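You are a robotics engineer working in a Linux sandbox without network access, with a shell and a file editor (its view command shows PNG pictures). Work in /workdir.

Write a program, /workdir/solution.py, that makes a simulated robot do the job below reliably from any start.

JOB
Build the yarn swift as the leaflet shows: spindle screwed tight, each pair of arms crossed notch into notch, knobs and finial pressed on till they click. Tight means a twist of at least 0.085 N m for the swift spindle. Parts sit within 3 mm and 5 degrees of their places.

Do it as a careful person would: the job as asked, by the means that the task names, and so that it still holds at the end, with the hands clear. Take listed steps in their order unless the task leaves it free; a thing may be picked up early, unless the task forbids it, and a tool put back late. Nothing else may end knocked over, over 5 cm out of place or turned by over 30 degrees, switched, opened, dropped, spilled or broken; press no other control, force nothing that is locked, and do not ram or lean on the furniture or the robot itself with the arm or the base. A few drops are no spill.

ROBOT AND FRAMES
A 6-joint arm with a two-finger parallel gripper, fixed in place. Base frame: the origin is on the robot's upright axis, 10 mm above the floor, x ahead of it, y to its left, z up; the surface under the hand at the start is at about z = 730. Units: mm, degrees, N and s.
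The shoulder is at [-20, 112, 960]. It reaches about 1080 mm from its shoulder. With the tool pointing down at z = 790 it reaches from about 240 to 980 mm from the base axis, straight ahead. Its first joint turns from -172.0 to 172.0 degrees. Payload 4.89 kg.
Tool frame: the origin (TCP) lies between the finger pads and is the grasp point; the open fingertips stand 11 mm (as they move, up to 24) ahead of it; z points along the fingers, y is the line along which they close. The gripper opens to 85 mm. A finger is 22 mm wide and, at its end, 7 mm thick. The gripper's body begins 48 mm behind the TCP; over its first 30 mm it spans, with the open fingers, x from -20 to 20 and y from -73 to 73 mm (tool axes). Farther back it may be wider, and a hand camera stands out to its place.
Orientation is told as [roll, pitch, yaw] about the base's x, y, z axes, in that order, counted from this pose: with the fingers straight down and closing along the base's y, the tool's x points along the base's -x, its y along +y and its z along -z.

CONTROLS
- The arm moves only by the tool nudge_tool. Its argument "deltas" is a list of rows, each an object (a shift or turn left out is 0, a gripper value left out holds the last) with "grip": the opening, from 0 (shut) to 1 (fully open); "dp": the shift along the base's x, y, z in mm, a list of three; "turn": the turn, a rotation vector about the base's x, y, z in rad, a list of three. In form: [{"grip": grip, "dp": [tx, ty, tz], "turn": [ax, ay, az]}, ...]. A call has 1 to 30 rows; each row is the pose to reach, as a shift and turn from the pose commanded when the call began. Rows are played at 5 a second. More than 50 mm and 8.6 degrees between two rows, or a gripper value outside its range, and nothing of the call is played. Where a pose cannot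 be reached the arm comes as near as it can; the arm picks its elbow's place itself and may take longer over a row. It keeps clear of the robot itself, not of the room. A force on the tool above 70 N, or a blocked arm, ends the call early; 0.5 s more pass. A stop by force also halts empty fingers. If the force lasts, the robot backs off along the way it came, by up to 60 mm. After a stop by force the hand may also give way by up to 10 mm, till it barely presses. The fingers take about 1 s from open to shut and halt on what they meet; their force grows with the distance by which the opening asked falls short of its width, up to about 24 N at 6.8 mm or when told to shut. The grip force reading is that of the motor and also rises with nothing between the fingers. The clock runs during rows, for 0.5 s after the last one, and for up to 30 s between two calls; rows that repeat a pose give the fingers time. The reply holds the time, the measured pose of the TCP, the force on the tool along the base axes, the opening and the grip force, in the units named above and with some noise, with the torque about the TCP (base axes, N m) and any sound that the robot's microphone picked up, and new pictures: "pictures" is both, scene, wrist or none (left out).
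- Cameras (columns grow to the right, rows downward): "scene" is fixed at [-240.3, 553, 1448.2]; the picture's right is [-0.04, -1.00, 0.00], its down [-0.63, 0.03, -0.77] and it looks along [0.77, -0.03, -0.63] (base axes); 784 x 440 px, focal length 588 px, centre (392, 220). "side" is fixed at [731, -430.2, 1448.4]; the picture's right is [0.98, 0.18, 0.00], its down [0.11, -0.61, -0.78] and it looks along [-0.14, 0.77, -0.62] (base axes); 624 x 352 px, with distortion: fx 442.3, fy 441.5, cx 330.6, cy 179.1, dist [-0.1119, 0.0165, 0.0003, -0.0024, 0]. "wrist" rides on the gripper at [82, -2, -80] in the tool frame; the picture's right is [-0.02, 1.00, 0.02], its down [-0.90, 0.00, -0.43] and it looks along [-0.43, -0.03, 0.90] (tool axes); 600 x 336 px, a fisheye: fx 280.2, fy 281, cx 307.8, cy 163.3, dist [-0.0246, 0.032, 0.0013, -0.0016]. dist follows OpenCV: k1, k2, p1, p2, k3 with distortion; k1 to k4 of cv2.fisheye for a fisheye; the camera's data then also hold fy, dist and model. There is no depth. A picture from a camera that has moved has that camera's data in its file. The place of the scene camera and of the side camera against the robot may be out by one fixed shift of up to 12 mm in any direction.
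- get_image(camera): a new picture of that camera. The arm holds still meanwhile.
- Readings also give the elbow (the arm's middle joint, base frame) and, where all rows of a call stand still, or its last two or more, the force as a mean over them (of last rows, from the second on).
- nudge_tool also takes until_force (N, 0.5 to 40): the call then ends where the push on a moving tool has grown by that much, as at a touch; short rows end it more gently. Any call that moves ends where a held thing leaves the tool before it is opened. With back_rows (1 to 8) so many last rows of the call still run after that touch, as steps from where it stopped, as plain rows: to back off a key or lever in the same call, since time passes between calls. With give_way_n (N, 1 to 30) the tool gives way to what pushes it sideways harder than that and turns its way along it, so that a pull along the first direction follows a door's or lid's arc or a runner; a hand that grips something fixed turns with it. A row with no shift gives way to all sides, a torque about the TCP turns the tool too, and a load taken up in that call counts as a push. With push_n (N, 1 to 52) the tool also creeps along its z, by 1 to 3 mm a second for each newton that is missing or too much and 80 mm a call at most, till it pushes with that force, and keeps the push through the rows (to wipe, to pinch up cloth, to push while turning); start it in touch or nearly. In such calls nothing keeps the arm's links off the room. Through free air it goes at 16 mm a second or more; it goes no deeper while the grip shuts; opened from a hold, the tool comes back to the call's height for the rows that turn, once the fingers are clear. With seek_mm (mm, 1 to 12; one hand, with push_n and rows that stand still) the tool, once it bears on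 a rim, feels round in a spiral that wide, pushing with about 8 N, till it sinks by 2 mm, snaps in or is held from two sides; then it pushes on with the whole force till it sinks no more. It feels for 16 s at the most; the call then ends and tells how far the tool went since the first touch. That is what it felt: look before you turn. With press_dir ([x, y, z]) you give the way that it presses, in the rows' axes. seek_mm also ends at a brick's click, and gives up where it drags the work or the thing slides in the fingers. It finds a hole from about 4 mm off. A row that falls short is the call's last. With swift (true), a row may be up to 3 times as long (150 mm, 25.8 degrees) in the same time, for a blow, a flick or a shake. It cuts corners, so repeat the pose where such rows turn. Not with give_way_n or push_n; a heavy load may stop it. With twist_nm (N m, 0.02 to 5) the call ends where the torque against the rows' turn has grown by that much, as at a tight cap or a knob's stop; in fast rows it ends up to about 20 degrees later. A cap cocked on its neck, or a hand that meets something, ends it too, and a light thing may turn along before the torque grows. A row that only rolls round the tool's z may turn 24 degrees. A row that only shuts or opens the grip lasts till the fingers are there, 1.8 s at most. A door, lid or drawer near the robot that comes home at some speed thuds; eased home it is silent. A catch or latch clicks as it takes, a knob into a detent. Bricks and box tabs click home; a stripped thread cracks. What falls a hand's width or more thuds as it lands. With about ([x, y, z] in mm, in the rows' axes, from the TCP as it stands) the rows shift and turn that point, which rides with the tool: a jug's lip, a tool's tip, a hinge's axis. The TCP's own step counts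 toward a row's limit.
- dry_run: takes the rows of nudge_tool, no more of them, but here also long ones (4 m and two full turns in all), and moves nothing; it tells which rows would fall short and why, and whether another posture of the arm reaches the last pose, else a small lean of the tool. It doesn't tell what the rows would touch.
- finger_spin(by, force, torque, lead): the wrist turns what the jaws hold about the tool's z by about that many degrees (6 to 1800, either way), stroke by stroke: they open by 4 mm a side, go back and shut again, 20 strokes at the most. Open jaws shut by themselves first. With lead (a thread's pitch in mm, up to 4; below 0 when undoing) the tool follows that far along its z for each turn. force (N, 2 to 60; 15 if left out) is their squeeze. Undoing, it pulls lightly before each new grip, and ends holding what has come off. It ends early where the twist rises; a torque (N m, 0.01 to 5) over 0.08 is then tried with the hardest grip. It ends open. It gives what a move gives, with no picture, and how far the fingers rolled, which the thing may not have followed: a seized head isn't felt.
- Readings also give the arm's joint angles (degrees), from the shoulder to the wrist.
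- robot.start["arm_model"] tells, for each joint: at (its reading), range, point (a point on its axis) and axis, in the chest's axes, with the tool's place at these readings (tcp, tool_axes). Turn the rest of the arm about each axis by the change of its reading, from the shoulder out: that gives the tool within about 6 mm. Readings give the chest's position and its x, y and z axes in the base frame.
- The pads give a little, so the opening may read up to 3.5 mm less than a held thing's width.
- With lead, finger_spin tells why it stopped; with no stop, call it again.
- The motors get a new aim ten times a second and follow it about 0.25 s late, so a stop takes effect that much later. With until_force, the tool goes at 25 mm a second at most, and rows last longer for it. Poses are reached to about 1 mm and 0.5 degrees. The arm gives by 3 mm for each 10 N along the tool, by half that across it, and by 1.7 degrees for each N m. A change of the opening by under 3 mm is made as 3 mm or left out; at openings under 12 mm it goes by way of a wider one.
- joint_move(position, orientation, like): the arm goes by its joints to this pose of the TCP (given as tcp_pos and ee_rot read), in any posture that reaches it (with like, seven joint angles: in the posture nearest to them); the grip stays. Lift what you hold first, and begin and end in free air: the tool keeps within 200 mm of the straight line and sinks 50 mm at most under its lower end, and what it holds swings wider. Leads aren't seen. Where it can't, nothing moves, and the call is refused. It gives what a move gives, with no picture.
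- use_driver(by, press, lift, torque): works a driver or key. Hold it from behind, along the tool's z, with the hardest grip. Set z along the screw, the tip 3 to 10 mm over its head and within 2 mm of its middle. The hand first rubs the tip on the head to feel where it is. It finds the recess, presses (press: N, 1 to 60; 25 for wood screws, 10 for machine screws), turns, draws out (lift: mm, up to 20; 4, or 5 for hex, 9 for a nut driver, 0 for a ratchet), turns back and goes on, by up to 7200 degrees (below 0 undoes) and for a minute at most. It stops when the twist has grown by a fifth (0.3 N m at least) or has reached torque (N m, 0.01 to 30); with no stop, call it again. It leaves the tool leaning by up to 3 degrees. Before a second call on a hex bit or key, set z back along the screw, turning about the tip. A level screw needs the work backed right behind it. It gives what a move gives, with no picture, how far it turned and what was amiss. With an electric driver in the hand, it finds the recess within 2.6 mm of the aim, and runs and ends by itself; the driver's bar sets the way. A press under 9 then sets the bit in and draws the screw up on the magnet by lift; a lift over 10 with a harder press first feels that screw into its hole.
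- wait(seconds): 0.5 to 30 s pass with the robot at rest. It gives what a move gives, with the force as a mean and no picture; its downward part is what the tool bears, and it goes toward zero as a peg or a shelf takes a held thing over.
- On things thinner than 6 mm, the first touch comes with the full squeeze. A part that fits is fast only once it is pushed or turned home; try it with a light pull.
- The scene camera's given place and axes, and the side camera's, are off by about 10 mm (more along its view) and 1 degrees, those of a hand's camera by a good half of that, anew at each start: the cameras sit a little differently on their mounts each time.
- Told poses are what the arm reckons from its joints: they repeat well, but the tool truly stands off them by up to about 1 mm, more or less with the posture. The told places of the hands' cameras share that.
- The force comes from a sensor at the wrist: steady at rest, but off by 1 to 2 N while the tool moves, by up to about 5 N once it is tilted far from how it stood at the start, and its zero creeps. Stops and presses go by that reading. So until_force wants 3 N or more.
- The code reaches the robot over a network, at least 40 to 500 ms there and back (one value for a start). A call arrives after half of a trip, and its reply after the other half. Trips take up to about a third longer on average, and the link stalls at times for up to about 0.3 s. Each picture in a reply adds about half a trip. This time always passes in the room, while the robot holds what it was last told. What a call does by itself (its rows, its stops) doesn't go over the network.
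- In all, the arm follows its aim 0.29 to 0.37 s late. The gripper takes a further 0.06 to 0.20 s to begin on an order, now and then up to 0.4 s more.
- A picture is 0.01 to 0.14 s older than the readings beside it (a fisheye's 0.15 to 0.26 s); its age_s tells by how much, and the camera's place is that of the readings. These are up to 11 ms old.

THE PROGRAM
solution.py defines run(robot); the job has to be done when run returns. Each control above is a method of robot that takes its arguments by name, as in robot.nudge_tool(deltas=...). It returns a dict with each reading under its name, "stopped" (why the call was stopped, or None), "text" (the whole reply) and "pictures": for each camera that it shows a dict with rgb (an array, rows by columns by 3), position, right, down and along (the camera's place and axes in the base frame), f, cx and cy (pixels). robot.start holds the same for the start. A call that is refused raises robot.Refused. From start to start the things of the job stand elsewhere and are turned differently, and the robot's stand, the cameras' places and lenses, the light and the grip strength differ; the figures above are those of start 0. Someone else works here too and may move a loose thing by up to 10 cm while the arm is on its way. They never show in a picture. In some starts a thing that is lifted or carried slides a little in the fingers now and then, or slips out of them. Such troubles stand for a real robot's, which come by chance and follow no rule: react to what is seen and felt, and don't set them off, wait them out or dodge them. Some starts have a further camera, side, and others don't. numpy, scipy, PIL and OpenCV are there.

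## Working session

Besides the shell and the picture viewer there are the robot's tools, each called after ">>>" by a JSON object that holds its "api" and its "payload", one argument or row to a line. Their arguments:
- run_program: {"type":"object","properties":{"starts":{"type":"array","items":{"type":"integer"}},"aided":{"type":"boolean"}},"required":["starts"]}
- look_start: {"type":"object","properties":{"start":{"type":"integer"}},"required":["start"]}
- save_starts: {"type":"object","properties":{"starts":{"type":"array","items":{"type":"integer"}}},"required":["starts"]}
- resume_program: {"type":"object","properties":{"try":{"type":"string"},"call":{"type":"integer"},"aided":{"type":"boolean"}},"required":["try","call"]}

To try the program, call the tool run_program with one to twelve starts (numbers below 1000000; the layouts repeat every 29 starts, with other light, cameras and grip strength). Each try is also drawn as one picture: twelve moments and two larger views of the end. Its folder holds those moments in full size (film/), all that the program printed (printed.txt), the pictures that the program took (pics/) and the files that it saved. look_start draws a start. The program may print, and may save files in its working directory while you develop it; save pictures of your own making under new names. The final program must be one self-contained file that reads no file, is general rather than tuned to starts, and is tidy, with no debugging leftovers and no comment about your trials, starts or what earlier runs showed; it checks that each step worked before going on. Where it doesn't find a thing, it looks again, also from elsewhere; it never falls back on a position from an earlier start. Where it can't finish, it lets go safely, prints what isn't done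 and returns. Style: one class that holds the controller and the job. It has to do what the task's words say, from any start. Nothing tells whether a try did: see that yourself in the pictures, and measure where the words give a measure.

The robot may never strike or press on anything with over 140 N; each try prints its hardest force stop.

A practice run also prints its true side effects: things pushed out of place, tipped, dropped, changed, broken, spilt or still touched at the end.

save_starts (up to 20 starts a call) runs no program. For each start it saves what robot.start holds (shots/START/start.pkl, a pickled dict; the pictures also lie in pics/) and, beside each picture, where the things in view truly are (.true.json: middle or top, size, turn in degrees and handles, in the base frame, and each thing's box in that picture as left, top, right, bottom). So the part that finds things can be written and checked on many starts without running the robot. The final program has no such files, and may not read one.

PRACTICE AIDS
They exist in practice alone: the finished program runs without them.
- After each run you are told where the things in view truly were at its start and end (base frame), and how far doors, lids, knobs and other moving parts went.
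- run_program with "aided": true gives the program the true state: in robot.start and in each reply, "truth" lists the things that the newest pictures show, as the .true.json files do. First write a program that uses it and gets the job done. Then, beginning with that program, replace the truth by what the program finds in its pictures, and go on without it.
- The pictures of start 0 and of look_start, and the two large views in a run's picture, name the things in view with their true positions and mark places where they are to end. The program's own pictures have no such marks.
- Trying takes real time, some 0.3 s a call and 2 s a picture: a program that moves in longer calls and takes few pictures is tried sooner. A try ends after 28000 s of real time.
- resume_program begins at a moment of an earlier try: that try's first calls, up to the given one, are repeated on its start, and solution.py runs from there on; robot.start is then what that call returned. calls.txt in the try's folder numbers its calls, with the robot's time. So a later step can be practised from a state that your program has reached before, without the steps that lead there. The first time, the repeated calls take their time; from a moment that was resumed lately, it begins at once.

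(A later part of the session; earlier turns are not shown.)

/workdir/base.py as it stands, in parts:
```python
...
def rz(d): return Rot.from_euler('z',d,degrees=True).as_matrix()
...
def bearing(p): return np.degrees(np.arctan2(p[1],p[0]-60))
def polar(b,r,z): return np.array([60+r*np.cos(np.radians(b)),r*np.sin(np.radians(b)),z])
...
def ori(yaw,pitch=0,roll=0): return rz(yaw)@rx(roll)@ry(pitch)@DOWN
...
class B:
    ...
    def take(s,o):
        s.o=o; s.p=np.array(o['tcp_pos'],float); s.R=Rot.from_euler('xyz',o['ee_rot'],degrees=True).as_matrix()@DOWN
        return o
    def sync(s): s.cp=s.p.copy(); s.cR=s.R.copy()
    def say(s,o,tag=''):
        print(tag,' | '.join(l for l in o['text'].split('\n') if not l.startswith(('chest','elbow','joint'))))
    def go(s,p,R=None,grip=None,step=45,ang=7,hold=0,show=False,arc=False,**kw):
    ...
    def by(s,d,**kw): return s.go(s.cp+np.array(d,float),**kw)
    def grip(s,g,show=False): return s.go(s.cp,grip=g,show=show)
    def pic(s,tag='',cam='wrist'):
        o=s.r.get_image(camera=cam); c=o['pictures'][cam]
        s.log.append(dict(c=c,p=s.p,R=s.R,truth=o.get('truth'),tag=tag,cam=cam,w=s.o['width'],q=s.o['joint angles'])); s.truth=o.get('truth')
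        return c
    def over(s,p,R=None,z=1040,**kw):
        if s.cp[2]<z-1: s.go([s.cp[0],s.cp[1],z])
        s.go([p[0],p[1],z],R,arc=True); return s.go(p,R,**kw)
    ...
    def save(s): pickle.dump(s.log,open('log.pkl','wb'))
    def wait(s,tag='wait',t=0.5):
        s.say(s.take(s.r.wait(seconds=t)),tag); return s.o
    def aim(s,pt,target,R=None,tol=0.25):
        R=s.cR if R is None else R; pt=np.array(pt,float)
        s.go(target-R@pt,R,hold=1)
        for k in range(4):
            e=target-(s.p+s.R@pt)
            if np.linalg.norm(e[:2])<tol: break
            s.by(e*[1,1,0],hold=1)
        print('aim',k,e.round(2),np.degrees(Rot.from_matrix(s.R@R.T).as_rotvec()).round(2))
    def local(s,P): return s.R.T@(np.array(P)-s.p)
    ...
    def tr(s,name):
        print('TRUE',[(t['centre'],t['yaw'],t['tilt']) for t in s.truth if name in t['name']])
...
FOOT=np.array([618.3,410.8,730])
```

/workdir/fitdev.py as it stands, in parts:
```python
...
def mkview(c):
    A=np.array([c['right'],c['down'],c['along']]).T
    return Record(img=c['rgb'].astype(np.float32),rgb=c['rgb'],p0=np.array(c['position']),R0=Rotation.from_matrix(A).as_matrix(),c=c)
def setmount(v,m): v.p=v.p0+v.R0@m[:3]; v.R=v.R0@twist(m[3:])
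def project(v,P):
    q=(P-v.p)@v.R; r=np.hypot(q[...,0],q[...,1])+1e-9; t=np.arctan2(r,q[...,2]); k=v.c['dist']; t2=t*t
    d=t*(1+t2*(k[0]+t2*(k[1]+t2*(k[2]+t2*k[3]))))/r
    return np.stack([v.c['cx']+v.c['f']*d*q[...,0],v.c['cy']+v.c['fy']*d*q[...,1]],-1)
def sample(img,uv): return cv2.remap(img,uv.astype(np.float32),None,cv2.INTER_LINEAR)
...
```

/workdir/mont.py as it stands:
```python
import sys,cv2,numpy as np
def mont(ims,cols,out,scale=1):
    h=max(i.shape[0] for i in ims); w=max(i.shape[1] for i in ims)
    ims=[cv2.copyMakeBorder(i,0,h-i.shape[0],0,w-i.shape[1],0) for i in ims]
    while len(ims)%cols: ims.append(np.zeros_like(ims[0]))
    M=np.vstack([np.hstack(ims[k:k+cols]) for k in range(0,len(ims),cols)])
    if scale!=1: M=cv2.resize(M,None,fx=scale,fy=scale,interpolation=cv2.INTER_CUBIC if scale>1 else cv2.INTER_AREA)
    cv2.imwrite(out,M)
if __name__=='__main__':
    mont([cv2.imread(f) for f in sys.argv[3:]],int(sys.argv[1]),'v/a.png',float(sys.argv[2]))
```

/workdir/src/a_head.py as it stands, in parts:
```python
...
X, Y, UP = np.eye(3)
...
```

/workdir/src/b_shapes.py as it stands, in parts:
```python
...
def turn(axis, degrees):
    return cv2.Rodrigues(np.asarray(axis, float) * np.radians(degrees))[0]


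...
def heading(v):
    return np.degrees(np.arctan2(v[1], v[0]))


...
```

```bash
cd /workdir; d=runs/007_start0; sed -e 's/stops so far: [^|]*|//; s/the force on the tool changed.*got/UF/; s/| ee_rot[^|]*//; s/| wrist_torque[^|]*//' $d/printed.txt | grep -v "^aim" | sed -n 45,60p; grep -c heard $d/printed.txt;  python3 -c "
import pickle
from mont import *
L=pickle.load(open('$d/log.pkl','rb'))
print([l['tag'] for l in L])
for i in (5,8): print([(t['name'][-5:],t['centre'],t['tilt']) for t in L[i]['truth']])
mont([l['c']['rgb'][:,130:490,::-1].copy() for l in [L[i] for i in (2,4,5,7,8,9,12,14)]],4,'v/a.png')"; grep -n get_image $d/calls.txt | tail -15 | tr '\n' ';'
```

```text
at [532.68 499.93 927.  ]
dict_keys(['stopped', 'text', 'time', 'tcp_pos', 'ee_rot', 'contact_force', 'wrist_torque', 'width', 'grasp_force', 'joint angles', 'elbow', "joints allow a turn about the tool's z of", 'chest position', 'chest axes', 'stops so far', 'truth', 'pictures'])
F [532.7, 499.4, 955.5] [0.6, -0.6, -45.5] [-1.81, 2.48, 46.72] [-0.7, 0.38, -0.11] 18.8
TRUE [([704.0, 499.0, 957.0], -154.0, 0), ([449.0, 906.0, 741.0], -44.0, 0), ([531.0, 501.0, 950.0], -22.0, 2)]
TRUE [([701.0, 502.0, 953.0], -151.0, 0), ([449.0, 906.0, 741.0], -44.0, 0), ([467.0, 433.0, 745.0], -17.0, 170)]
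TRUE [([619.0, 411.0, 813.0], 48.0, 0), ([619.0, 411.0, 813.0], -42.0, 180), ([619.0, 411.0, 932.0], 48.0, 0), ([619.0, 411.0, 932.0], -41.0, 180)]
TRUE [([618.0, 411.0, 754.0], 1.0, 0)]
grip [604.1, 183.3, 753.4] [-0.6, 0.0, 0.4] [0.91, 1.62, 3.65] [-0.01, 0.18, 0.02] 34.4
at [618.26 410.94 940.91] want 941.7
F [618.3, 411.1, 964.3] [-0.4, 0.1, 0.4] [0.92, 0.63, 3.24] [0.02, 0.11, 0.02] 34.4
TRUE [([618.0, 411.0, 947.0], 148.0, 0)]
grip [504.9, 734.3, 754.3] [-0.1, 45.5, 163.8] [1.55, -1.26, 4.86] [0.1, 0.29, 0.09] 28.3
press5 time: 799.4 | tcp_pos: [607.8, 411.1, 977.9] | contact_force: [2.5, 0.3, 1.7] | width: 28.3 | grasp_force: 24.2 |  stopped in row 17: UF
at [618.65 410.86 957.03]
press10 time: 801.5 | tcp_pos: [607.7, 411.0, 977.8] | contact_force: [2.9, -0.5, 1.3] | width: 28.3 | grasp_force: 23.4 |  stopped in row 7: UF
at [618.55 410.82 956.93]
1
['arm', '', 'arm', '', 'knob', 'pressed', '', 'knob', 'pressed', '', 'collar', '', 'finial', 'pressed', 'end']
[(' foot', [618.0, 411.0, 754.0], 0), (' ring', [618.0, 411.0, 801.0], 4), ('s arm', [618.0, 411.0, 814.0], 4), ('s arm', [618.0, 411.0, 814.0], 176), ('s arm', [619.0, 411.0, 935.0], 5), ('s arm', [619.0, 411.0, 935.0], 176), ('leeve', [618.0, 411.0, 874.0], 1), ('stave', [705.0, 499.0, 872.0], 0), ('stave', [531.0, 497.0, 881.0], 0), ('stave', [706.0, 324.0, 882.0], 0), ('stave', [533.0, 324.0, 891.0], 0), ('ollar', [604.0, 184.0, 736.0], 0), ('indle', [618.0, 411.0, 867.0], 0), (' knob', [706.0, 499.0, 945.0], 1), (' knob', [449.0, 906.0, 741.0], 0), (' knob', [536.0, 634.0, 741.0], 0)]
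[(' foot', [618.0, 411.0, 754.0], 0), (' ring', [618.0, 411.0, 802.0], 7), ('s arm', [618.0, 411.0, 815.0], 7), ('s arm', [619.0, 411.0, 815.0], 172), ('s arm', [619.0, 411.0, 936.0], 2), ('s arm', [618.0, 412.0, 937.0], 173), ('leeve', [618.0, 411.0, 876.0], 1), ('stave', [704.0, 499.0, 884.0], 0), ('stave', [531.0, 497.0, 866.0], 1), ('stave', [706.0, 326.0, 899.0], 1), ('stave', [531.0, 323.0, 881.0], 1), ('ollar', [604.0, 184.0, 736.0], 0), ('indle', [618.0, 411.0, 867.0], 0), (' knob', [704.0, 499.0, 957.0], 0), (' knob', [449.0, 906.0, 741.0], 0), (' knob', [531.0, 501.0, 950.0], 2)]
302:302 580.7 s get_image;307:307 588.9 s get_image;325:325 614.1 s get_image;330:330 622.2 s get_image;347:347 647.9 s get_image;355:355 675.9 s get_image;358:358 679.4 s get_image;377:377 707.1 s get_image;385:385 733.5 s get_image;388:388 737.6 s get_image;405:405 760.9 s get_image;410:410 767.5 s get_image;424:424 795.4 s get_image;432:432 816.9 s get_image;435:435 820.0 s get_image;
```

View /workdir/v/a.png

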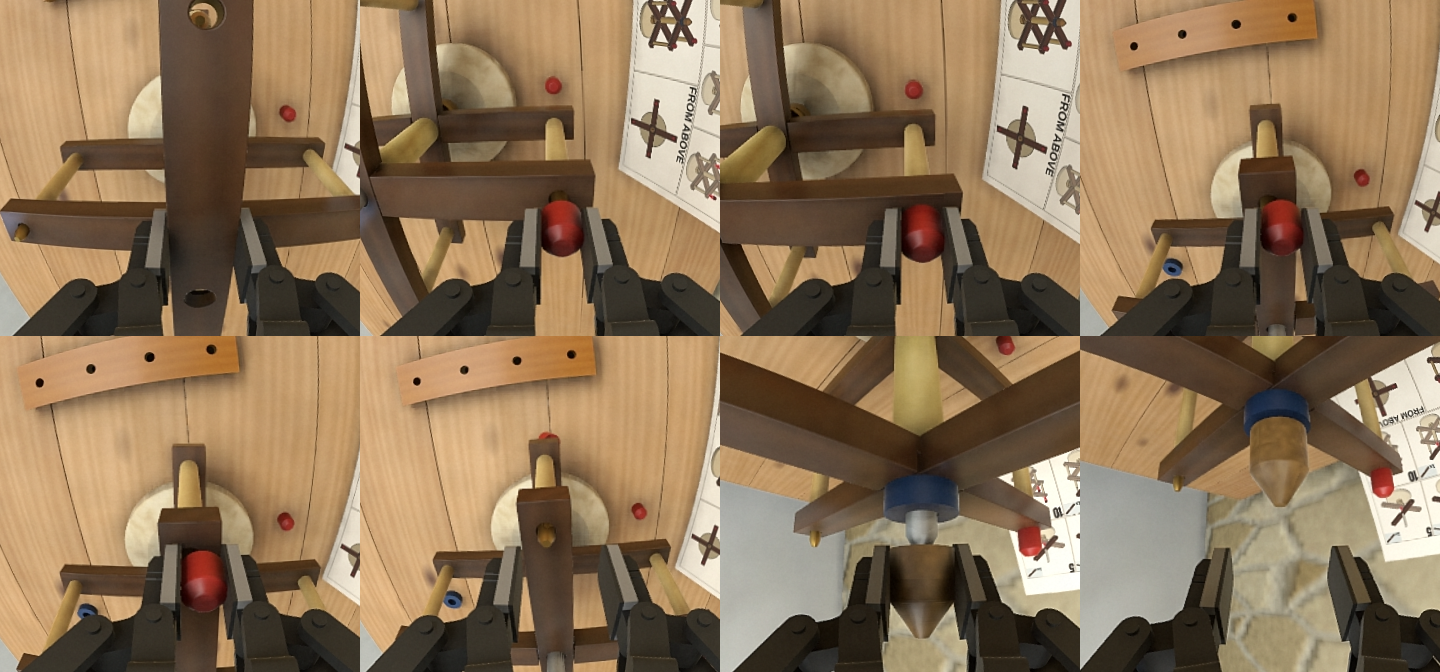

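```bash
cd /workdir
cat base.py > solution.py; cat >> solution.py <<'E'
def run(robot):
    b=B(robot)
    def F(tag):
        o=b.take(robot.wait(seconds=0.5)); print(tag,o['tcp_pos'],o['ee_rot'],o['mean force'],o['wrist_torque'],o['width'])
    F('s'); b.sync()
    def push(fs):
        for f in fs:
            o=b.take(robot.nudge_tool(deltas=[{'dp':[0,0,0]}]*8,push_n=f)); b.sync(); b.say(o,'push%d'%f)
            if 'heard' in o: break
    b.over(FOOT+UP*300,ori(0),z=1060); b.grip(0); b.by([0,0,-20],step=2,until_force=4,show='touch')
    push((10,15,20,25,30,35,40,45,52)); F('after'); b.sync()
    b.by([0,0,40]); print(b.p-b.cp); b.grip(85)
    p0=np.array([420,349,739.]); a=rz(-5)@[1,0,0]; p0=p0-a*10.6
    R=ori(-5,45); g=p0+a*9; pt=np.array([-5,0,17.5])
    b.over(g-R@pt+UP*60,R,z=1040); b.pic(); b.grip(35)
    b.aim(pt,g,R); b.grip(0); F('grip'); base=b.local(p0); base[1]=0
    R=ori(-42,-45); t=np.array([528,493,730.]); b.over(t+UP*260-R@base,R); b.aim(base,t+UP*229,R); b.pic('knob')
    b.by([0,0,-30],step=2,until_force=4,show='touch'); b.pic(); b.tr('knob'); b.tr('cane stave')
    b.by([0,0,6],step=2); b.grip(35); b.by([0,0,40]); b.pic(); b.tr('knob')
    b.go(t+UP*280,ori(0)); b.grip(0); b.by([0,0,-40],step=2,until_force=4,show='touch')
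    push((8,12,16,20,24,28,32,36,40)); b.pic(); b.tr('knob'); b.by([0,0,30],step=2); b.grip(85); b.pic(); b.tr('knob')
    b.save()
E
```

```text
(no output)
```

>>> {"api": "resume_program", "payload": {
  "try": "007_start0",
  "call": 434,
  "aided": true
}}

```text
start 0: the program ran to its end; ended at 910 s after 50 calls; force stops 1, the hardest at 120 N; side effects: the hand isn't clear of ys arm1; picture: runs/008_start0/film.png
truly, at the start (base frame, mm): stone foot middle [618.0, 411.0, 754.0], turned 1.0 degrees; bearing ring middle [335.0, 332.0, 734.0], turned 158.0 degrees; cross arm middle [795.0, 362.0, 739.0], turned 49.0 degrees; cross arm middle [802.0, 294.0, 739.0], turned 49.0 degrees; cross arm middle [864.0, 273.0, 739.0], turned 57.0 degrees; cross arm middle [890.0, 157.0, 739.0], turned 28.0 degrees; cane sleeve middle [413.0, 645.0, 781.0], turned 75.0 degrees; cane stave middle [362.0, 447.0, 808.0], turned -44.0 degrees; cane stave middle [401.0, 494.0, 808.0], turned -51.0 degrees; cane stave middle [439.0, 541.0, 808.0], turned 135.0 degrees; cane stave middle [477.0, 588.0, 808.0], turned -180.0 degrees; top collar middle [604.0, 184.0, 736.0], turned 148.0 degrees; swift spindle middle [315.0, 576.0, 743.0], turned 66.0 degrees; stave knob middle [376.0, 698.0, 741.0], turned -54.0 degrees; stave knob middle [449.0, 906.0, 741.0], turned -44.0 degrees; stave knob middle [536.0, 634.0, 741.0], turned 62.0 degrees
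truly, at the end (base frame, mm): stone foot middle [636.0, 421.0, 754.0], turned -10.0 degrees; bearing ring middle [636.0, 420.0, 800.0], turned -176.0 degrees; cross arm middle [637.0, 421.0, 813.0], turned 104.0 degrees; cross arm middle [636.0, 421.0, 813.0], turned 12.0 degrees; cross arm middle [636.0, 421.0, 932.0], turned 104.0 degrees; cross arm middle [636.0, 421.0, 932.0], turned 12.0 degrees; cane sleeve middle [637.0, 421.0, 873.0], turned 137.0 degrees; cane stave middle [607.0, 541.0, 880.0], turned 7.0 degrees; cane stave middle [516.0, 394.0, 880.0], turned 6.0 degrees; cane stave middle [757.0, 448.0, 880.0], turned -177.0 degrees; cane stave middle [666.0, 302.0, 880.0], turned -119.0 degrees; top collar middle [636.0, 421.0, 947.0], turned -155.0 degrees; swift spindle middle [636.0, 421.0, 867.0], turned 93.0 degrees; stave knob middle [480.0, 878.0, 739.0], turned -74.0 degrees; stave knob middle [449.0, 906.0, 741.0], turned -44.0 degrees; stave knob middle [420.0, 349.0, 739.0], turned -5.0 degrees
.0 | grasp_force: 19.0 | hardest press of base, trunk or arm so far: 79 N | stops so far: 3, the hardest at 120 N
push16 time: 889.4 | tcp_pos: [528.5, 492.9, 874.4] | ee_rot: [-0.5, -0.1, 0.1] | contact_force: [0.6, 0.5, 0.5] | mean force: [1.01, 0.77, 0.58] | wrist_torque: [-0.05, 0.1, 0.03] | width: 0.0 | grasp_force: 19.1 | hardest press of base, trunk or arm so far: 79 N | stops so far: 3, the hardest at 120 N
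push20 time: 891.8 | tcp_pos: [528.7, 492.8, 827.9] | ee_rot: [-0.5, -0.1, 0.1] | contact_force: [0.3, 0.4, 0.2] | mean force: [0.94, 0.75, 0.37] | wrist_torque: [-0.03, 0.05, 0.03] | width: 0.0 | grasp_force: 19.4 | hardest press of base, trunk or arm so far: 79 N | stops so far: 3, the hardest at 120 N
push24 time: 894.2 | tcp_pos: [528.8, 492.4, 783.6] | ee_rot: [-0.5, -0.1, 0.1] | contact_force: [0.7, 0.5, 0.1] | mean force: [0.91, 0.8, 0.36] | wrist_torque: [-0.04, 0.1, 0.04] | width: 0.0 | grasp_force: 19.3 | hardest press of base, trunk or arm so far: 79 N | stops so far: 3, the hardest at 120 N
push28 time: 896.6 | tcp_pos: [529.1, 492.7, 753.8] | ee_rot: [-0.4, -0.1, 0.1] | contact_force: [-4.1, -3.0, 25.5] | mean force: [-0.63, -0.61, 8.92] | wrist_torque: [-0.31, 0.48, 0.04] | width: 0.0 | grasp_force: 19.3 | hardest press of base, trunk or arm so far: 79 N | stops so far: 3, the hardest at 120 N
push32 time: 898.9 | tcp_pos: [529.1, 492.7, 753.8] | ee_rot: [-0.4, -0.1, 0.2] | contact_force: [-5.6, -4.2, 32.2] | mean force: [-5.53, -4.24, 31.55] | wrist_torque: [-0.34, 0.53, 0.03] | width: 0.0 | grasp_force: 19.9 | hardest press of base, trunk or arm so far: 79 N | stops so far: 3, the hardest at 120 N
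push36 time: 901.3 | tcp_pos: [529.1, 492.7, 753.8] | ee_rot: [-0.4, -0.1, 0.2] | contact_force: [-6.4, -4.9, 34.6] | mean force: [-6.41, -4.89, 35.39] | wrist_torque: [-0.31, 0.52, 0.06] | width: 0.0 | grasp_force: 19.1 | hardest press of base, trunk or arm so far: 79 N | stops so far: 3, the hardest at 120 N
push40 time: 903.7 | tcp_pos: [529.1, 492.7, 753.8] | ee_rot: [-0.4, -0.1, 0.2] | contact_force: [-7.2, -5.7, 39.0] | mean force: [-7.32, -5.61, 39.29] | wrist_torque: [-0.33, 0.58, 0.05] | width: 0.0 | grasp_force: 19.3 | hardest press of base, trunk or arm so far: 79 N | stops so far: 3, the hardest at 120 N
TRUE [([480.0, 878.0, 739.0], -74.0, 88), ([449.0, 906.0, 741.0], -44.0, 0), ([420.0, 349.0, 739.0], -5.0, 88)]
TRUE [([480.0, 878.0, 739.0], -74.0, 88), ([449.0, 906.0, 741.0], -44.0, 0), ([420.0, 349.0, 739.0], -5.0, 88)]
```

```bash
cd /workdir; d=$(ls -d runs/* | tail -1); echo $d; sed -e 's/| stops so far: [^|]*//; s/the force on the tool changed.*got/UF/; s/| ee_rot[^|]*//; s/| wrist_torque[^|]*//; s/| width.*grasp_force[^|]*//' $d/printed.txt | grep -v "^aim" | head -22
```

```text
runs/008_start0
s [607.6, 411.6, 1035.7] [0.0, -46.4, -0.6] [2.34, -0.12, -0.26] [0.09, 0.3, 0.1] 44.5
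touch time: 829.5 | tcp_pos: [618.8, 411.0, 1018.6] | contact_force: [1.6, -0.2, 0.9] | stopped in row 9: UF
push10 time: 831.9 | tcp_pos: [619.1, 411.1, 1018.4] | contact_force: [0.8, -0.6, 9.9] | mean force: [0.9, -0.51, 8.77] 
push15 time: 834.3 | tcp_pos: [619.2, 411.2, 1018.2] | contact_force: [0.8, 0.2, 13.9] | mean force: [1.04, 0.0, 14.07] 
push20 time: 836.6 | tcp_pos: [618.8, 411.2, 1017.1] | contact_force: [-1.5, -0.2, 20.4] | mean force: [-0.61, -0.16, 18.94] | heard: snap 
after [618.8, 411.2, 1017.1] [0.3, -0.3, -0.1] [-1.42, -0.26, 20.26] [-0.12, 0.18, 0.04] 0.0
[-0.6  0.  -9.9]
False time: 845.1 | tcp_pos: [435.5, 349.1, 890.6] | contact_force: [1.6, 2.3, 0.5] | heard: pop, pop, thud | stopped in row 6: the force on the tool passed its limit at 120 N (the readings are from after the stop); the commanded pose is now the measured one
False time: 848.6 | tcp_pos: [435.0, 350.1, 793.9] | contact_force: [0.9, 2.6, 2.2] | the wrist leant on something, up to 92 N | hardest press of base, trunk or arm so far: 79 N | stopped in row 5: the arm was blocked (hand on something outside); the commanded pose is now the measured one
grip [427.2, 348.0, 794.1] [2.3, 43.4, -3.2] [1.33, 2.25, 0.99] [-0.27, 0.04, 0.22] 0.0
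touch time: 868.4 | tcp_pos: [487.6, 530.3, 948.9] | contact_force: [2.1, -0.8, 0.2] | hardest press of base, trunk or arm so far: 79 N 
TRUE [([480.0, 878.0, 739.0], -74.0, 88), ([449.0, 906.0, 741.0], -44.0, 0), ([420.0, 349.0, 739.0], -5.0, 88)]
TRUE [([607.0, 541.0, 880.0], 7.0, 0), ([516.0, 394.0, 880.0], 6.0, 0), ([757.0, 448.0, 880.0], -177.0, 0), ([666.0, 302.0, 880.0], -119.0, 0)]
TRUE [([480.0, 878.0, 739.0], -74.0, 88), ([449.0, 906.0, 741.0], -44.0, 0), ([420.0, 349.0, 739.0], -5.0, 88)]
touch time: 882.3 | tcp_pos: [528.7, 493.2, 970.6] | contact_force: [0.7, 1.0, 0.7] | hardest press of base, trunk or arm so far: 79 N 
push8 time: 884.7 | tcp_pos: [528.4, 493.3, 946.8] | contact_force: [1.3, 0.9, 0.7] | mean force: [1.29, 0.85, 0.51] | hardest press of base, trunk or arm so far: 79 N 
push12 time: 887.1 | tcp_pos: [528.5, 493.2, 911.0] | contact_force: [0.6, 0.9, 0.8] | mean force: [1.14, 1.0, 0.56] | hardest press of base, trunk or arm so far: 79 N 
push16 time: 889.4 | tcp_pos: [528.5, 492.9, 874.4] | contact_force: [0.6, 0.5, 0.5] | mean force: [1.01, 0.77, 0.58] | hardest press of base, trunk or arm so far: 79 N 
push20 time: 891.8 | tcp_pos: [528.7, 492.8, 827.9] | contact_force: [0.3, 0.4, 0.2] | mean force: [0.94, 0.75, 0.37] | hardest press of base, trunk or arm so far: 79 N 
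push24 time: 894.2 | tcp_pos: [528.8, 492.4, 783.6] | contact_force: [0.7, 0.5, 0.1] | mean force: [0.91, 0.8, 0.36] | hardest press of base, trunk or arm so far: 79 N 
push28 time: 896.6 | tcp_pos: [529.1, 492.7, 753.8] | contact_force: [-4.1, -3.0, 25.5] | mean force: [-0.63, -0.61, 8.92] | hardest press of base, trunk or arm so far: 79 N 
push32 time: 898.9 | tcp_pos: [529.1, 492.7, 753.8] | contact_force: [-5.6, -4.2, 32.2] | mean force: [-5.53, -4.24, 31.55] | hardest press of base, trunk or arm so far: 79 N 
```

```bash
cd /workdir
cat base.py > solution.py; cat >> solution.py <<'E'
def run(robot):
    b=B(robot)
    c=robot.start['pictures']['scene']; m=c['position']+c['along']*(738-c['position'][2])/c['along'][2]; b0=bearing(m)
    way=1 if bearing(b.p)<b0 else -1
    for r,offs in ((470,(-40,-20,0,20,40)),(630,(42,28,14,0,-14,-28,-42)),(790,(-39,-26,-13,0,13,26,39))):
        for o in offs:
            b.go(polar(b0+way*o,r,1030),ori(b0+way*o,12 if r<700 else 0),arc=True,hold=1,step=35); b.pic('survey')
    b.save()
E
```

```text
(no output)
```

>>> {"api": "run_program", "payload": {
  "starts": [1,2,3,5,6,10,13,14,16,18,19,22],
  "aided": true
}}

```text
start 1: the program ran to its end; ended at 51 s after 38 calls; force stops 0; side effects: none; picture: runs/009_start1/film.png
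truly, at the start (base frame, mm): 
truly, at the end (base frame, mm):

start 2: the program ran to its end; ended at 56 s after 38 calls; force stops 0; side effects: none; picture: runs/009_start2/film.png
truly, at the start (base frame, mm): stone foot middle [656.0, 574.0, 761.0], turned -130.0 degrees; bearing ring middle [521.0, 485.0, 741.0], turned 109.0 degrees; cross arm middle [769.0, 409.0, 746.0], turned 36.0 degrees; cross arm middle [744.0, 306.0, 746.0], turned 45.0 degrees; cross arm middle [803.0, 295.0, 746.0], turned 44.0 degrees; cross arm middle [941.0, 260.0, 746.0], turned 19.0 degrees; cane sleeve middle [379.0, 816.0, 789.0], turned 104.0 degrees; cane stave middle [408.0, 643.0, 817.0], turned 39.0 degrees; cane stave middle [461.0, 676.0, 817.0], turned 30.0 degrees; cane stave middle [514.0, 708.0, 817.0], turned -114.0 degrees; cane stave middle [567.0, 741.0, 817.0], turned -116.0 degrees; top collar middle [455.0, 889.0, 743.0], turned -31.0 degrees; swift spindle middle [291.0, 605.0, 751.0], turned 123.0 degrees; stave knob middle [465.0, 516.0, 748.0], turned 107.0 degrees; stave knob middle [430.0, 421.0, 748.0], turned -147.0 degrees; stave knob middle [519.0, 611.0, 748.0], turned -50.0 degrees
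truly, at the end (base frame, mm): stone foot middle [656.0, 574.0, 761.0], turned -130.0 degrees; bearing ring middle [521.0, 485.0, 741.0], turned 109.0 degrees; cross arm middle [769.0, 409.0, 746.0], turned 36.0 degrees; cross arm middle [744.0, 306.0, 746.0], turned 45.0 degrees; cross arm middle [803.0, 295.0, 746.0], turned 44.0 degrees; cross arm middle [941.0, 260.0, 746.0], turned 19.0 degrees; cane sleeve middle [379.0, 816.0, 789.0], turned 104.0 degrees; cane stave middle [408.0, 643.0, 817.0], turned 39.0 degrees; cane stave middle [461.0, 676.0, 817.0], turned 30.0 degrees; cane stave middle [514.0, 708.0, 817.0], turned -114.0 degrees; cane stave middle [567.0, 741.0, 817.0], turned -116.0 degrees; top collar middle [455.0, 889.0, 743.0], turned -31.0 degrees; swift spindle middle [291.0, 605.0, 751.0], turned 123.0 degrees; stave knob middle [465.0, 516.0, 748.0], turned 107.0 degrees; stave knob middle [430.0, 421.0, 748.0], turned -147.0 degrees; stave knob middle [519.0, 611.0, 748.0], turned -50.0 degrees

start 3: the program ran to its end; ended at 57 s after 38 calls; force stops 0; side effects: none; picture: runs/009_start3/film.png
truly, at the start (base frame, mm): stone foot middle [548.0, -345.0, 765.0], turned -15.0 degrees; bearing ring middle [798.0, -197.0, 747.0], turned -155.0 degrees; cross arm middle [707.0, -669.0, 752.0], turned 5.0 degrees; cross arm middle [643.0, -476.0, 752.0], turned -3.0 degrees; cross arm middle [723.0, -538.0, 752.0], turned -6.0 degrees; cross arm middle [553.0, -596.0, 752.0], turned 9.0 degrees; cane sleeve middle [491.0, 62.0, 790.0], turned 21.0 degrees; cane stave middle [660.0, -72.0, 815.0], turned 44.0 degrees; cane stave middle [714.0, -61.0, 815.0], turned -78.0 degrees; cane stave middle [769.0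, -50.0, 815.0], turned -27.0 degrees; cane stave middle [823.0, -38.0, 815.0], turned -116.0 degrees; top collar middle [608.0, -233.0, 749.0], turned -20.0 degrees; swift spindle middle [610.0, 103.0, 756.0], turned 133.0 degrees; stave knob middle [456.0, -105.0, 753.0], turned -51.0 degrees; stave knob middle [710.0, -245.0, 753.0], turned 66.0 degrees; stave knob middle [873.0, 82.0, 753.0], turned 17.0 degrees
truly, at the end (base frame, mm): stone foot middle [548.0, -345.0, 765.0], turned -15.0 degrees; bearing ring middle [798.0, -197.0, 747.0], turned -155.0 degrees; cross arm middle [707.0, -669.0, 752.0], turned 5.0 degrees; cross arm middle [643.0, -476.0, 752.0], turned -3.0 degrees; cross arm middle [723.0, -538.0, 752.0], turned -6.0 degrees; cross arm middle [553.0, -596.0, 752.0], turned 9.0 degrees; cane sleeve middle [491.0, 62.0, 790.0], turned 21.0 degrees; cane stave middle [660.0, -72.0, 815.0], turned 44.0 degrees; cane stave middle [714.0, -61.0, 815.0], turned -78.0 degrees; cane stave middle [769.0, -50.0, 815.0], turned -27.0 degrees; cane stave middle [823.0, -38.0, 815.0], turned -116.0 degrees; top collar middle [608.0, -233.0, 749.0], turned -20.0 degrees; swift spindle middle [610.0, 103.0, 756.0], turned 133.0 degrees; stave knob middle [456.0, -105.0, 753.0], turned -51.0 degrees; stave knob middle [710.0, -245.0, 753.0], turned 66.0 degrees; stave knob middle [873.0, 82.0, 753.0], turned 17.0 degrees

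start 5: the program ran to its end; ended at 50 s after 38 calls; force stops 0; side effects: none; picture: runs/009_start5/film.png
truly, at the start (base frame, mm): stone foot middle [515.0, -206.0, 772.0], turned 87.0 degrees; bearing ring middle [630.0, -6.0, 752.0], turned -12.0 degrees; cross arm middle [609.0, -453.0, 757.0], turned -2.0 degrees; cross arm middle [721.0, -524.0, 757.0], turned 4.0 degrees; cross arm middle [704.0, -585.0, 757.0], turned 3.0 degrees; cross arm middle [560.0, -641.0, 757.0], turned -18.0 degrees; cane sleeve middle [834.0, 1.0, 799.0], turned 13.0 degrees; cane stave middle [623.0, -116.0, 826.0], turned 59.0 degrees; cane stave middle [683.0, -125.0, 826.0], turned 88.0 degrees; cane stave middle [743.0, -135.0, 826.0], turned -152.0 degrees; cane stave middle [803.0, -144.0, 826.0], turned 138.0 degrees; top collar middle [499.0, -73.0, 754.0], turned 46.0 degrees; swift spindle middle [886.0, 189.0, 761.0], turned 144.0 degrees; stave knob middle [844.0, -37.0, 759.0], turned -13.0 degrees; stave knob middle [765.0, 69.0, 759.0], turned -11.0 degrees; stave knob middle [692.0, -244.0, 759.0], turned 106.0 degrees
truly, at the end (base frame, mm): stone foot middle [515.0, -206.0, 772.0], turned 87.0 degrees; bearing ring middle [630.0, -6.0, 752.0], turned -12.0 degrees; cross arm middle [609.0, -453.0, 757.0], turned -2.0 degrees; cross arm middle [721.0, -524.0, 757.0], turned 4.0 degrees; cross arm middle [704.0, -585.0, 757.0], turned 3.0 degrees; cross arm middle [560.0, -641.0, 757.0], turned -18.0 degrees; cane sleeve middle [834.0, 1.0, 799.0], turned 13.0 degrees; cane stave middle [623.0, -116.0, 826.0], turned 59.0 degrees; cane stave middle [683.0, -125.0, 826.0], turned 88.0 degrees; cane stave middle [743.0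, -135.0, 826.0], turned -152.0 degrees; cane stave middle [803.0, -144.0, 826.0], turned 138.0 degrees; top collar middle [499.0, -73.0, 754.0], turned 46.0 degrees; swift spindle middle [886.0, 189.0, 761.0], turned 144.0 degrees; stave knob middle [844.0, -37.0, 759.0], turned -13.0 degrees; stave knob middle [765.0, 69.0, 759.0], turned -11.0 degrees; stave knob middle [692.0, -244.0, 759.0], turned 106.0 degrees

start 6: the program ran to its end; ended at 50 s after 38 calls; force stops 0; side effects: none; picture: runs/009_start6/film.png
truly, at the start (base frame, mm): 
truly, at the end (base frame, mm):

start 10: the program ran to its end; ended at 50 s after 38 calls; force stops 0; side effects: none; picture: runs/009_start10/film.png
truly, at the start (base frame, mm): 
truly, at the end (base frame, mm):

start 13: the program ran to its end; ended at 54 s after 38 calls; force stops 0; side effects: none; picture: runs/009_start13/film.png
truly, at the start (base frame, mm): 
truly, at the end (base frame, mm):

start 14: the program ran to its end; ended at 54 s after 38 calls; force stops 0; side effects: none; picture: runs/009_start14/film.png
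truly, at the start (base frame, mm): stone foot middle [668.0, -188.0, 769.0], turned 17.0 degrees; bearing ring middle [490.0, -214.0, 750.0], turned -4.0 degrees; cross arm middle [522.0, -353.0, 755.0], turned -179.0 degrees; cross arm middle [706.0, -408.0, 755.0], turned 23.0 degrees; cross arm middle [795.0, -481.0, 755.0], turned -178.0 degrees; cross arm middle [683.0, -541.0, 755.0], turned 8.0 degrees; cane sleeve middle [584.0, 138.0, 794.0], turned 167.0 degrees; cane stave middle [570.0, 18.0, 820.0], turned 56.0 degrees; cane stave middle [627.0, 15.0, 820.0], turned -127.0 degrees; cane stave middle [684.0, 11.0, 820.0], turned 112.0 degrees; cane stave middle [741.0, 8.0, 820.0], turned 161.0 degrees; top collar middle [514.0, 226.0, 752.0], turned 45.0 degrees; swift spindle middle [738.0, 168.0, 759.0], turned -168.0 degrees; stave knob middle [524.0, -151.0, 757.0], turned 121.0 degrees; stave knob middle [962.0, 124.0, 757.0], turned -96.0 degrees; stave knob middle [801.0, -50.0, 757.0], turned 58.0 degrees
truly, at the end (base frame, mm): stone foot middle [668.0, -188.0, 769.0], turned 17.0 degrees; bearing ring middle [490.0, -214.0, 750.0], turned -4.0 degrees; cross arm middle [522.0, -353.0, 755.0], turned -179.0 degrees; cross arm middle [706.0, -408.0, 755.0], turned 23.0 degrees; cross arm middle [795.0, -481.0, 755.0], turned -178.0 degrees; cross arm middle [683.0, -541.0, 755.0], turned 8.0 degrees; cane sleeve middle [584.0, 138.0, 794.0], turned 167.0 degrees; cane stave middle [570.0, 18.0, 820.0], turned 56.0 degrees; cane stave middle [627.0, 15.0, 820.0], turned -127.0 degrees; cane stave middle [684.0, 11.0, 820.0], turned 112.0 degrees; cane stave middle [741.0, 8.0, 820.0], turned 161.0 degrees; top collar middle [514.0, 226.0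, 752.0], turned 45.0 degrees; swift spindle middle [738.0, 168.0, 759.0], turned -168.0 degrees; stave knob middle [524.0, -151.0, 757.0], turned 121.0 degrees; stave knob middle [962.0, 124.0, 757.0], turned -96.0 degrees; stave knob middle [801.0, -50.0, 757.0], turned 58.0 degrees

start 16: the program ran to its end; ended at 55 s after 38 calls; force stops 0; side effects: none; picture: runs/009_start16/film.png
truly, at the start (base frame, mm): stone foot middle [651.0, 286.0, 773.0], turned 24.0 degrees; bearing ring middle [533.0, 575.0, 754.0], turned 133.0 degrees; cross arm middle [818.0, 80.0, 759.0], turned 33.0 degrees; cross arm middle [675.0, 144.0, 759.0], turned 26.0 degrees; cross arm middle [991.0, -32.0, 759.0], turned -123.0 degrees; cross arm middle [882.0, 51.0, 759.0], turned 38.0 degrees; cane sleeve middle [485.0, 535.0, 799.0], turned 141.0 degrees; cane stave middle [506.0, 331.0, 826.0], turned -122.0 degrees; cane stave middle [536.0, 382.0, 826.0], turned 73.0 degrees; cane stave middle [567.0, 433.0, 826.0], turned -159.0 degrees; cane stave middle [598.0, 484.0, 826.0], turned 94.0 degrees; top collar middle [586.0, 681.0, 756.0], turned -61.0 degrees; swift spindle middle [553.0, 836.0, 763.0], turned 156.0 degrees; stave knob middle [499.0, 238.0, 760.0], turned -167.0 degrees; stave knob middle [465.0, 421.0, 760.0], turned -100.0 degrees; stave knob middle [396.0, 453.0, 760.0], turned 163.0 degrees
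truly, at the end (base frame, mm): stone foot middle [651.0, 286.0, 773.0], turned 24.0 degrees; bearing ring middle [533.0, 575.0, 754.0], turned 133.0 degrees; cross arm middle [818.0, 80.0, 759.0], turned 33.0 degrees; cross arm middle [675.0, 144.0, 759.0], turned 26.0 degrees; cross arm middle [991.0, -32.0, 759.0], turned -123.0 degrees; cross arm middle [882.0, 51.0, 759.0], turned 38.0 degrees; cane sleeve middle [485.0, 535.0, 799.0], turned 141.0 degrees; cane stave middle [506.0, 331.0, 826.0], turned -122.0 degrees; cane stave middle [536.0, 382.0, 826.0], turned 73.0 degrees; cane stave middle [567.0, 433.0, 826.0], turned -159.0 degrees; cane stave middle [598.0, 484.0, 826.0], turned 94.0 degrees; top collar middle [586.0, 681.0, 756.0], turned -61.0 degrees; swift spindle middle [553.0, 836.0, 763.0], turned 156.0 degrees; stave knob middle [499.0, 238.0, 760.0], turned -167.0 degrees; stave knob middle [465.0, 421.0, 760.0], turned -100.0 degrees; stave knob middle [396.0, 453.0, 760.0], turned 163.0 degrees

start 18: the program ran to its end; ended at 45 s after 38 calls; force stops 0; side effects: none; picture: runs/009_start18/film.png
truly, at the start (base frame, mm): 
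truly, at the end (base frame, mm):

start 19: the program ran to its end; ended at 43 s after 38 calls; force stops 0; side effects: none; picture: runs/009_start19/film.png
truly, at the start (base frame, mm): 
truly, at the end (base frame, mm):

start 22: the program ran to its end; ended at 58 s after 38 calls; force stops 0; side effects: none; picture: runs/009_start22/film.png
truly, at the start (base frame, mm): 
truly, at the end (base frame, mm):
```

```bash
cd /workdir
cat > t1.py <<'E'
from fitdev import *
from mont import mont
ims=[]
for st,z in ((1,740),(3,743),(5,748),(13,740),(16,750),(19,740)):
    L=pickle.load(open(f'runs/009_start{st}/log.pkl','rb')); V=[mkview(l['c']) for l in L]
    b0=heading(L[2]['p']-60*X); R=turn(UP,b0)
    a,b=np.mgrid[1250:200:-2.,750:-750:-2.]
    P=np.stack([a,b,0*a+z+8],-1)@R.T+60*X
    acc=0;ws=1e-9
    for v in V:
        setmount(v,np.zeros(6)); uv=project(v,P)
        ok=(uv[...,0]>50)&(uv[...,0]<550)&(uv[...,1]>3)&(uv[...,1]<200)
        w=ok*((v.p[2]-z)/np.linalg.norm(P-v.p,axis=-1))**30*1e6
        acc=acc+sample(v.img,uv)*w[...,None]; ws=ws+w
    ims.append((acc/ws[...,None]).astype('uint8')[:,:,::-1].copy())
mont(ims,2,'v/a.png')
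E
time python3 t1.py
```

```text
real	0m3.654s
user	0m3.871s
sys	0m0.173s
```

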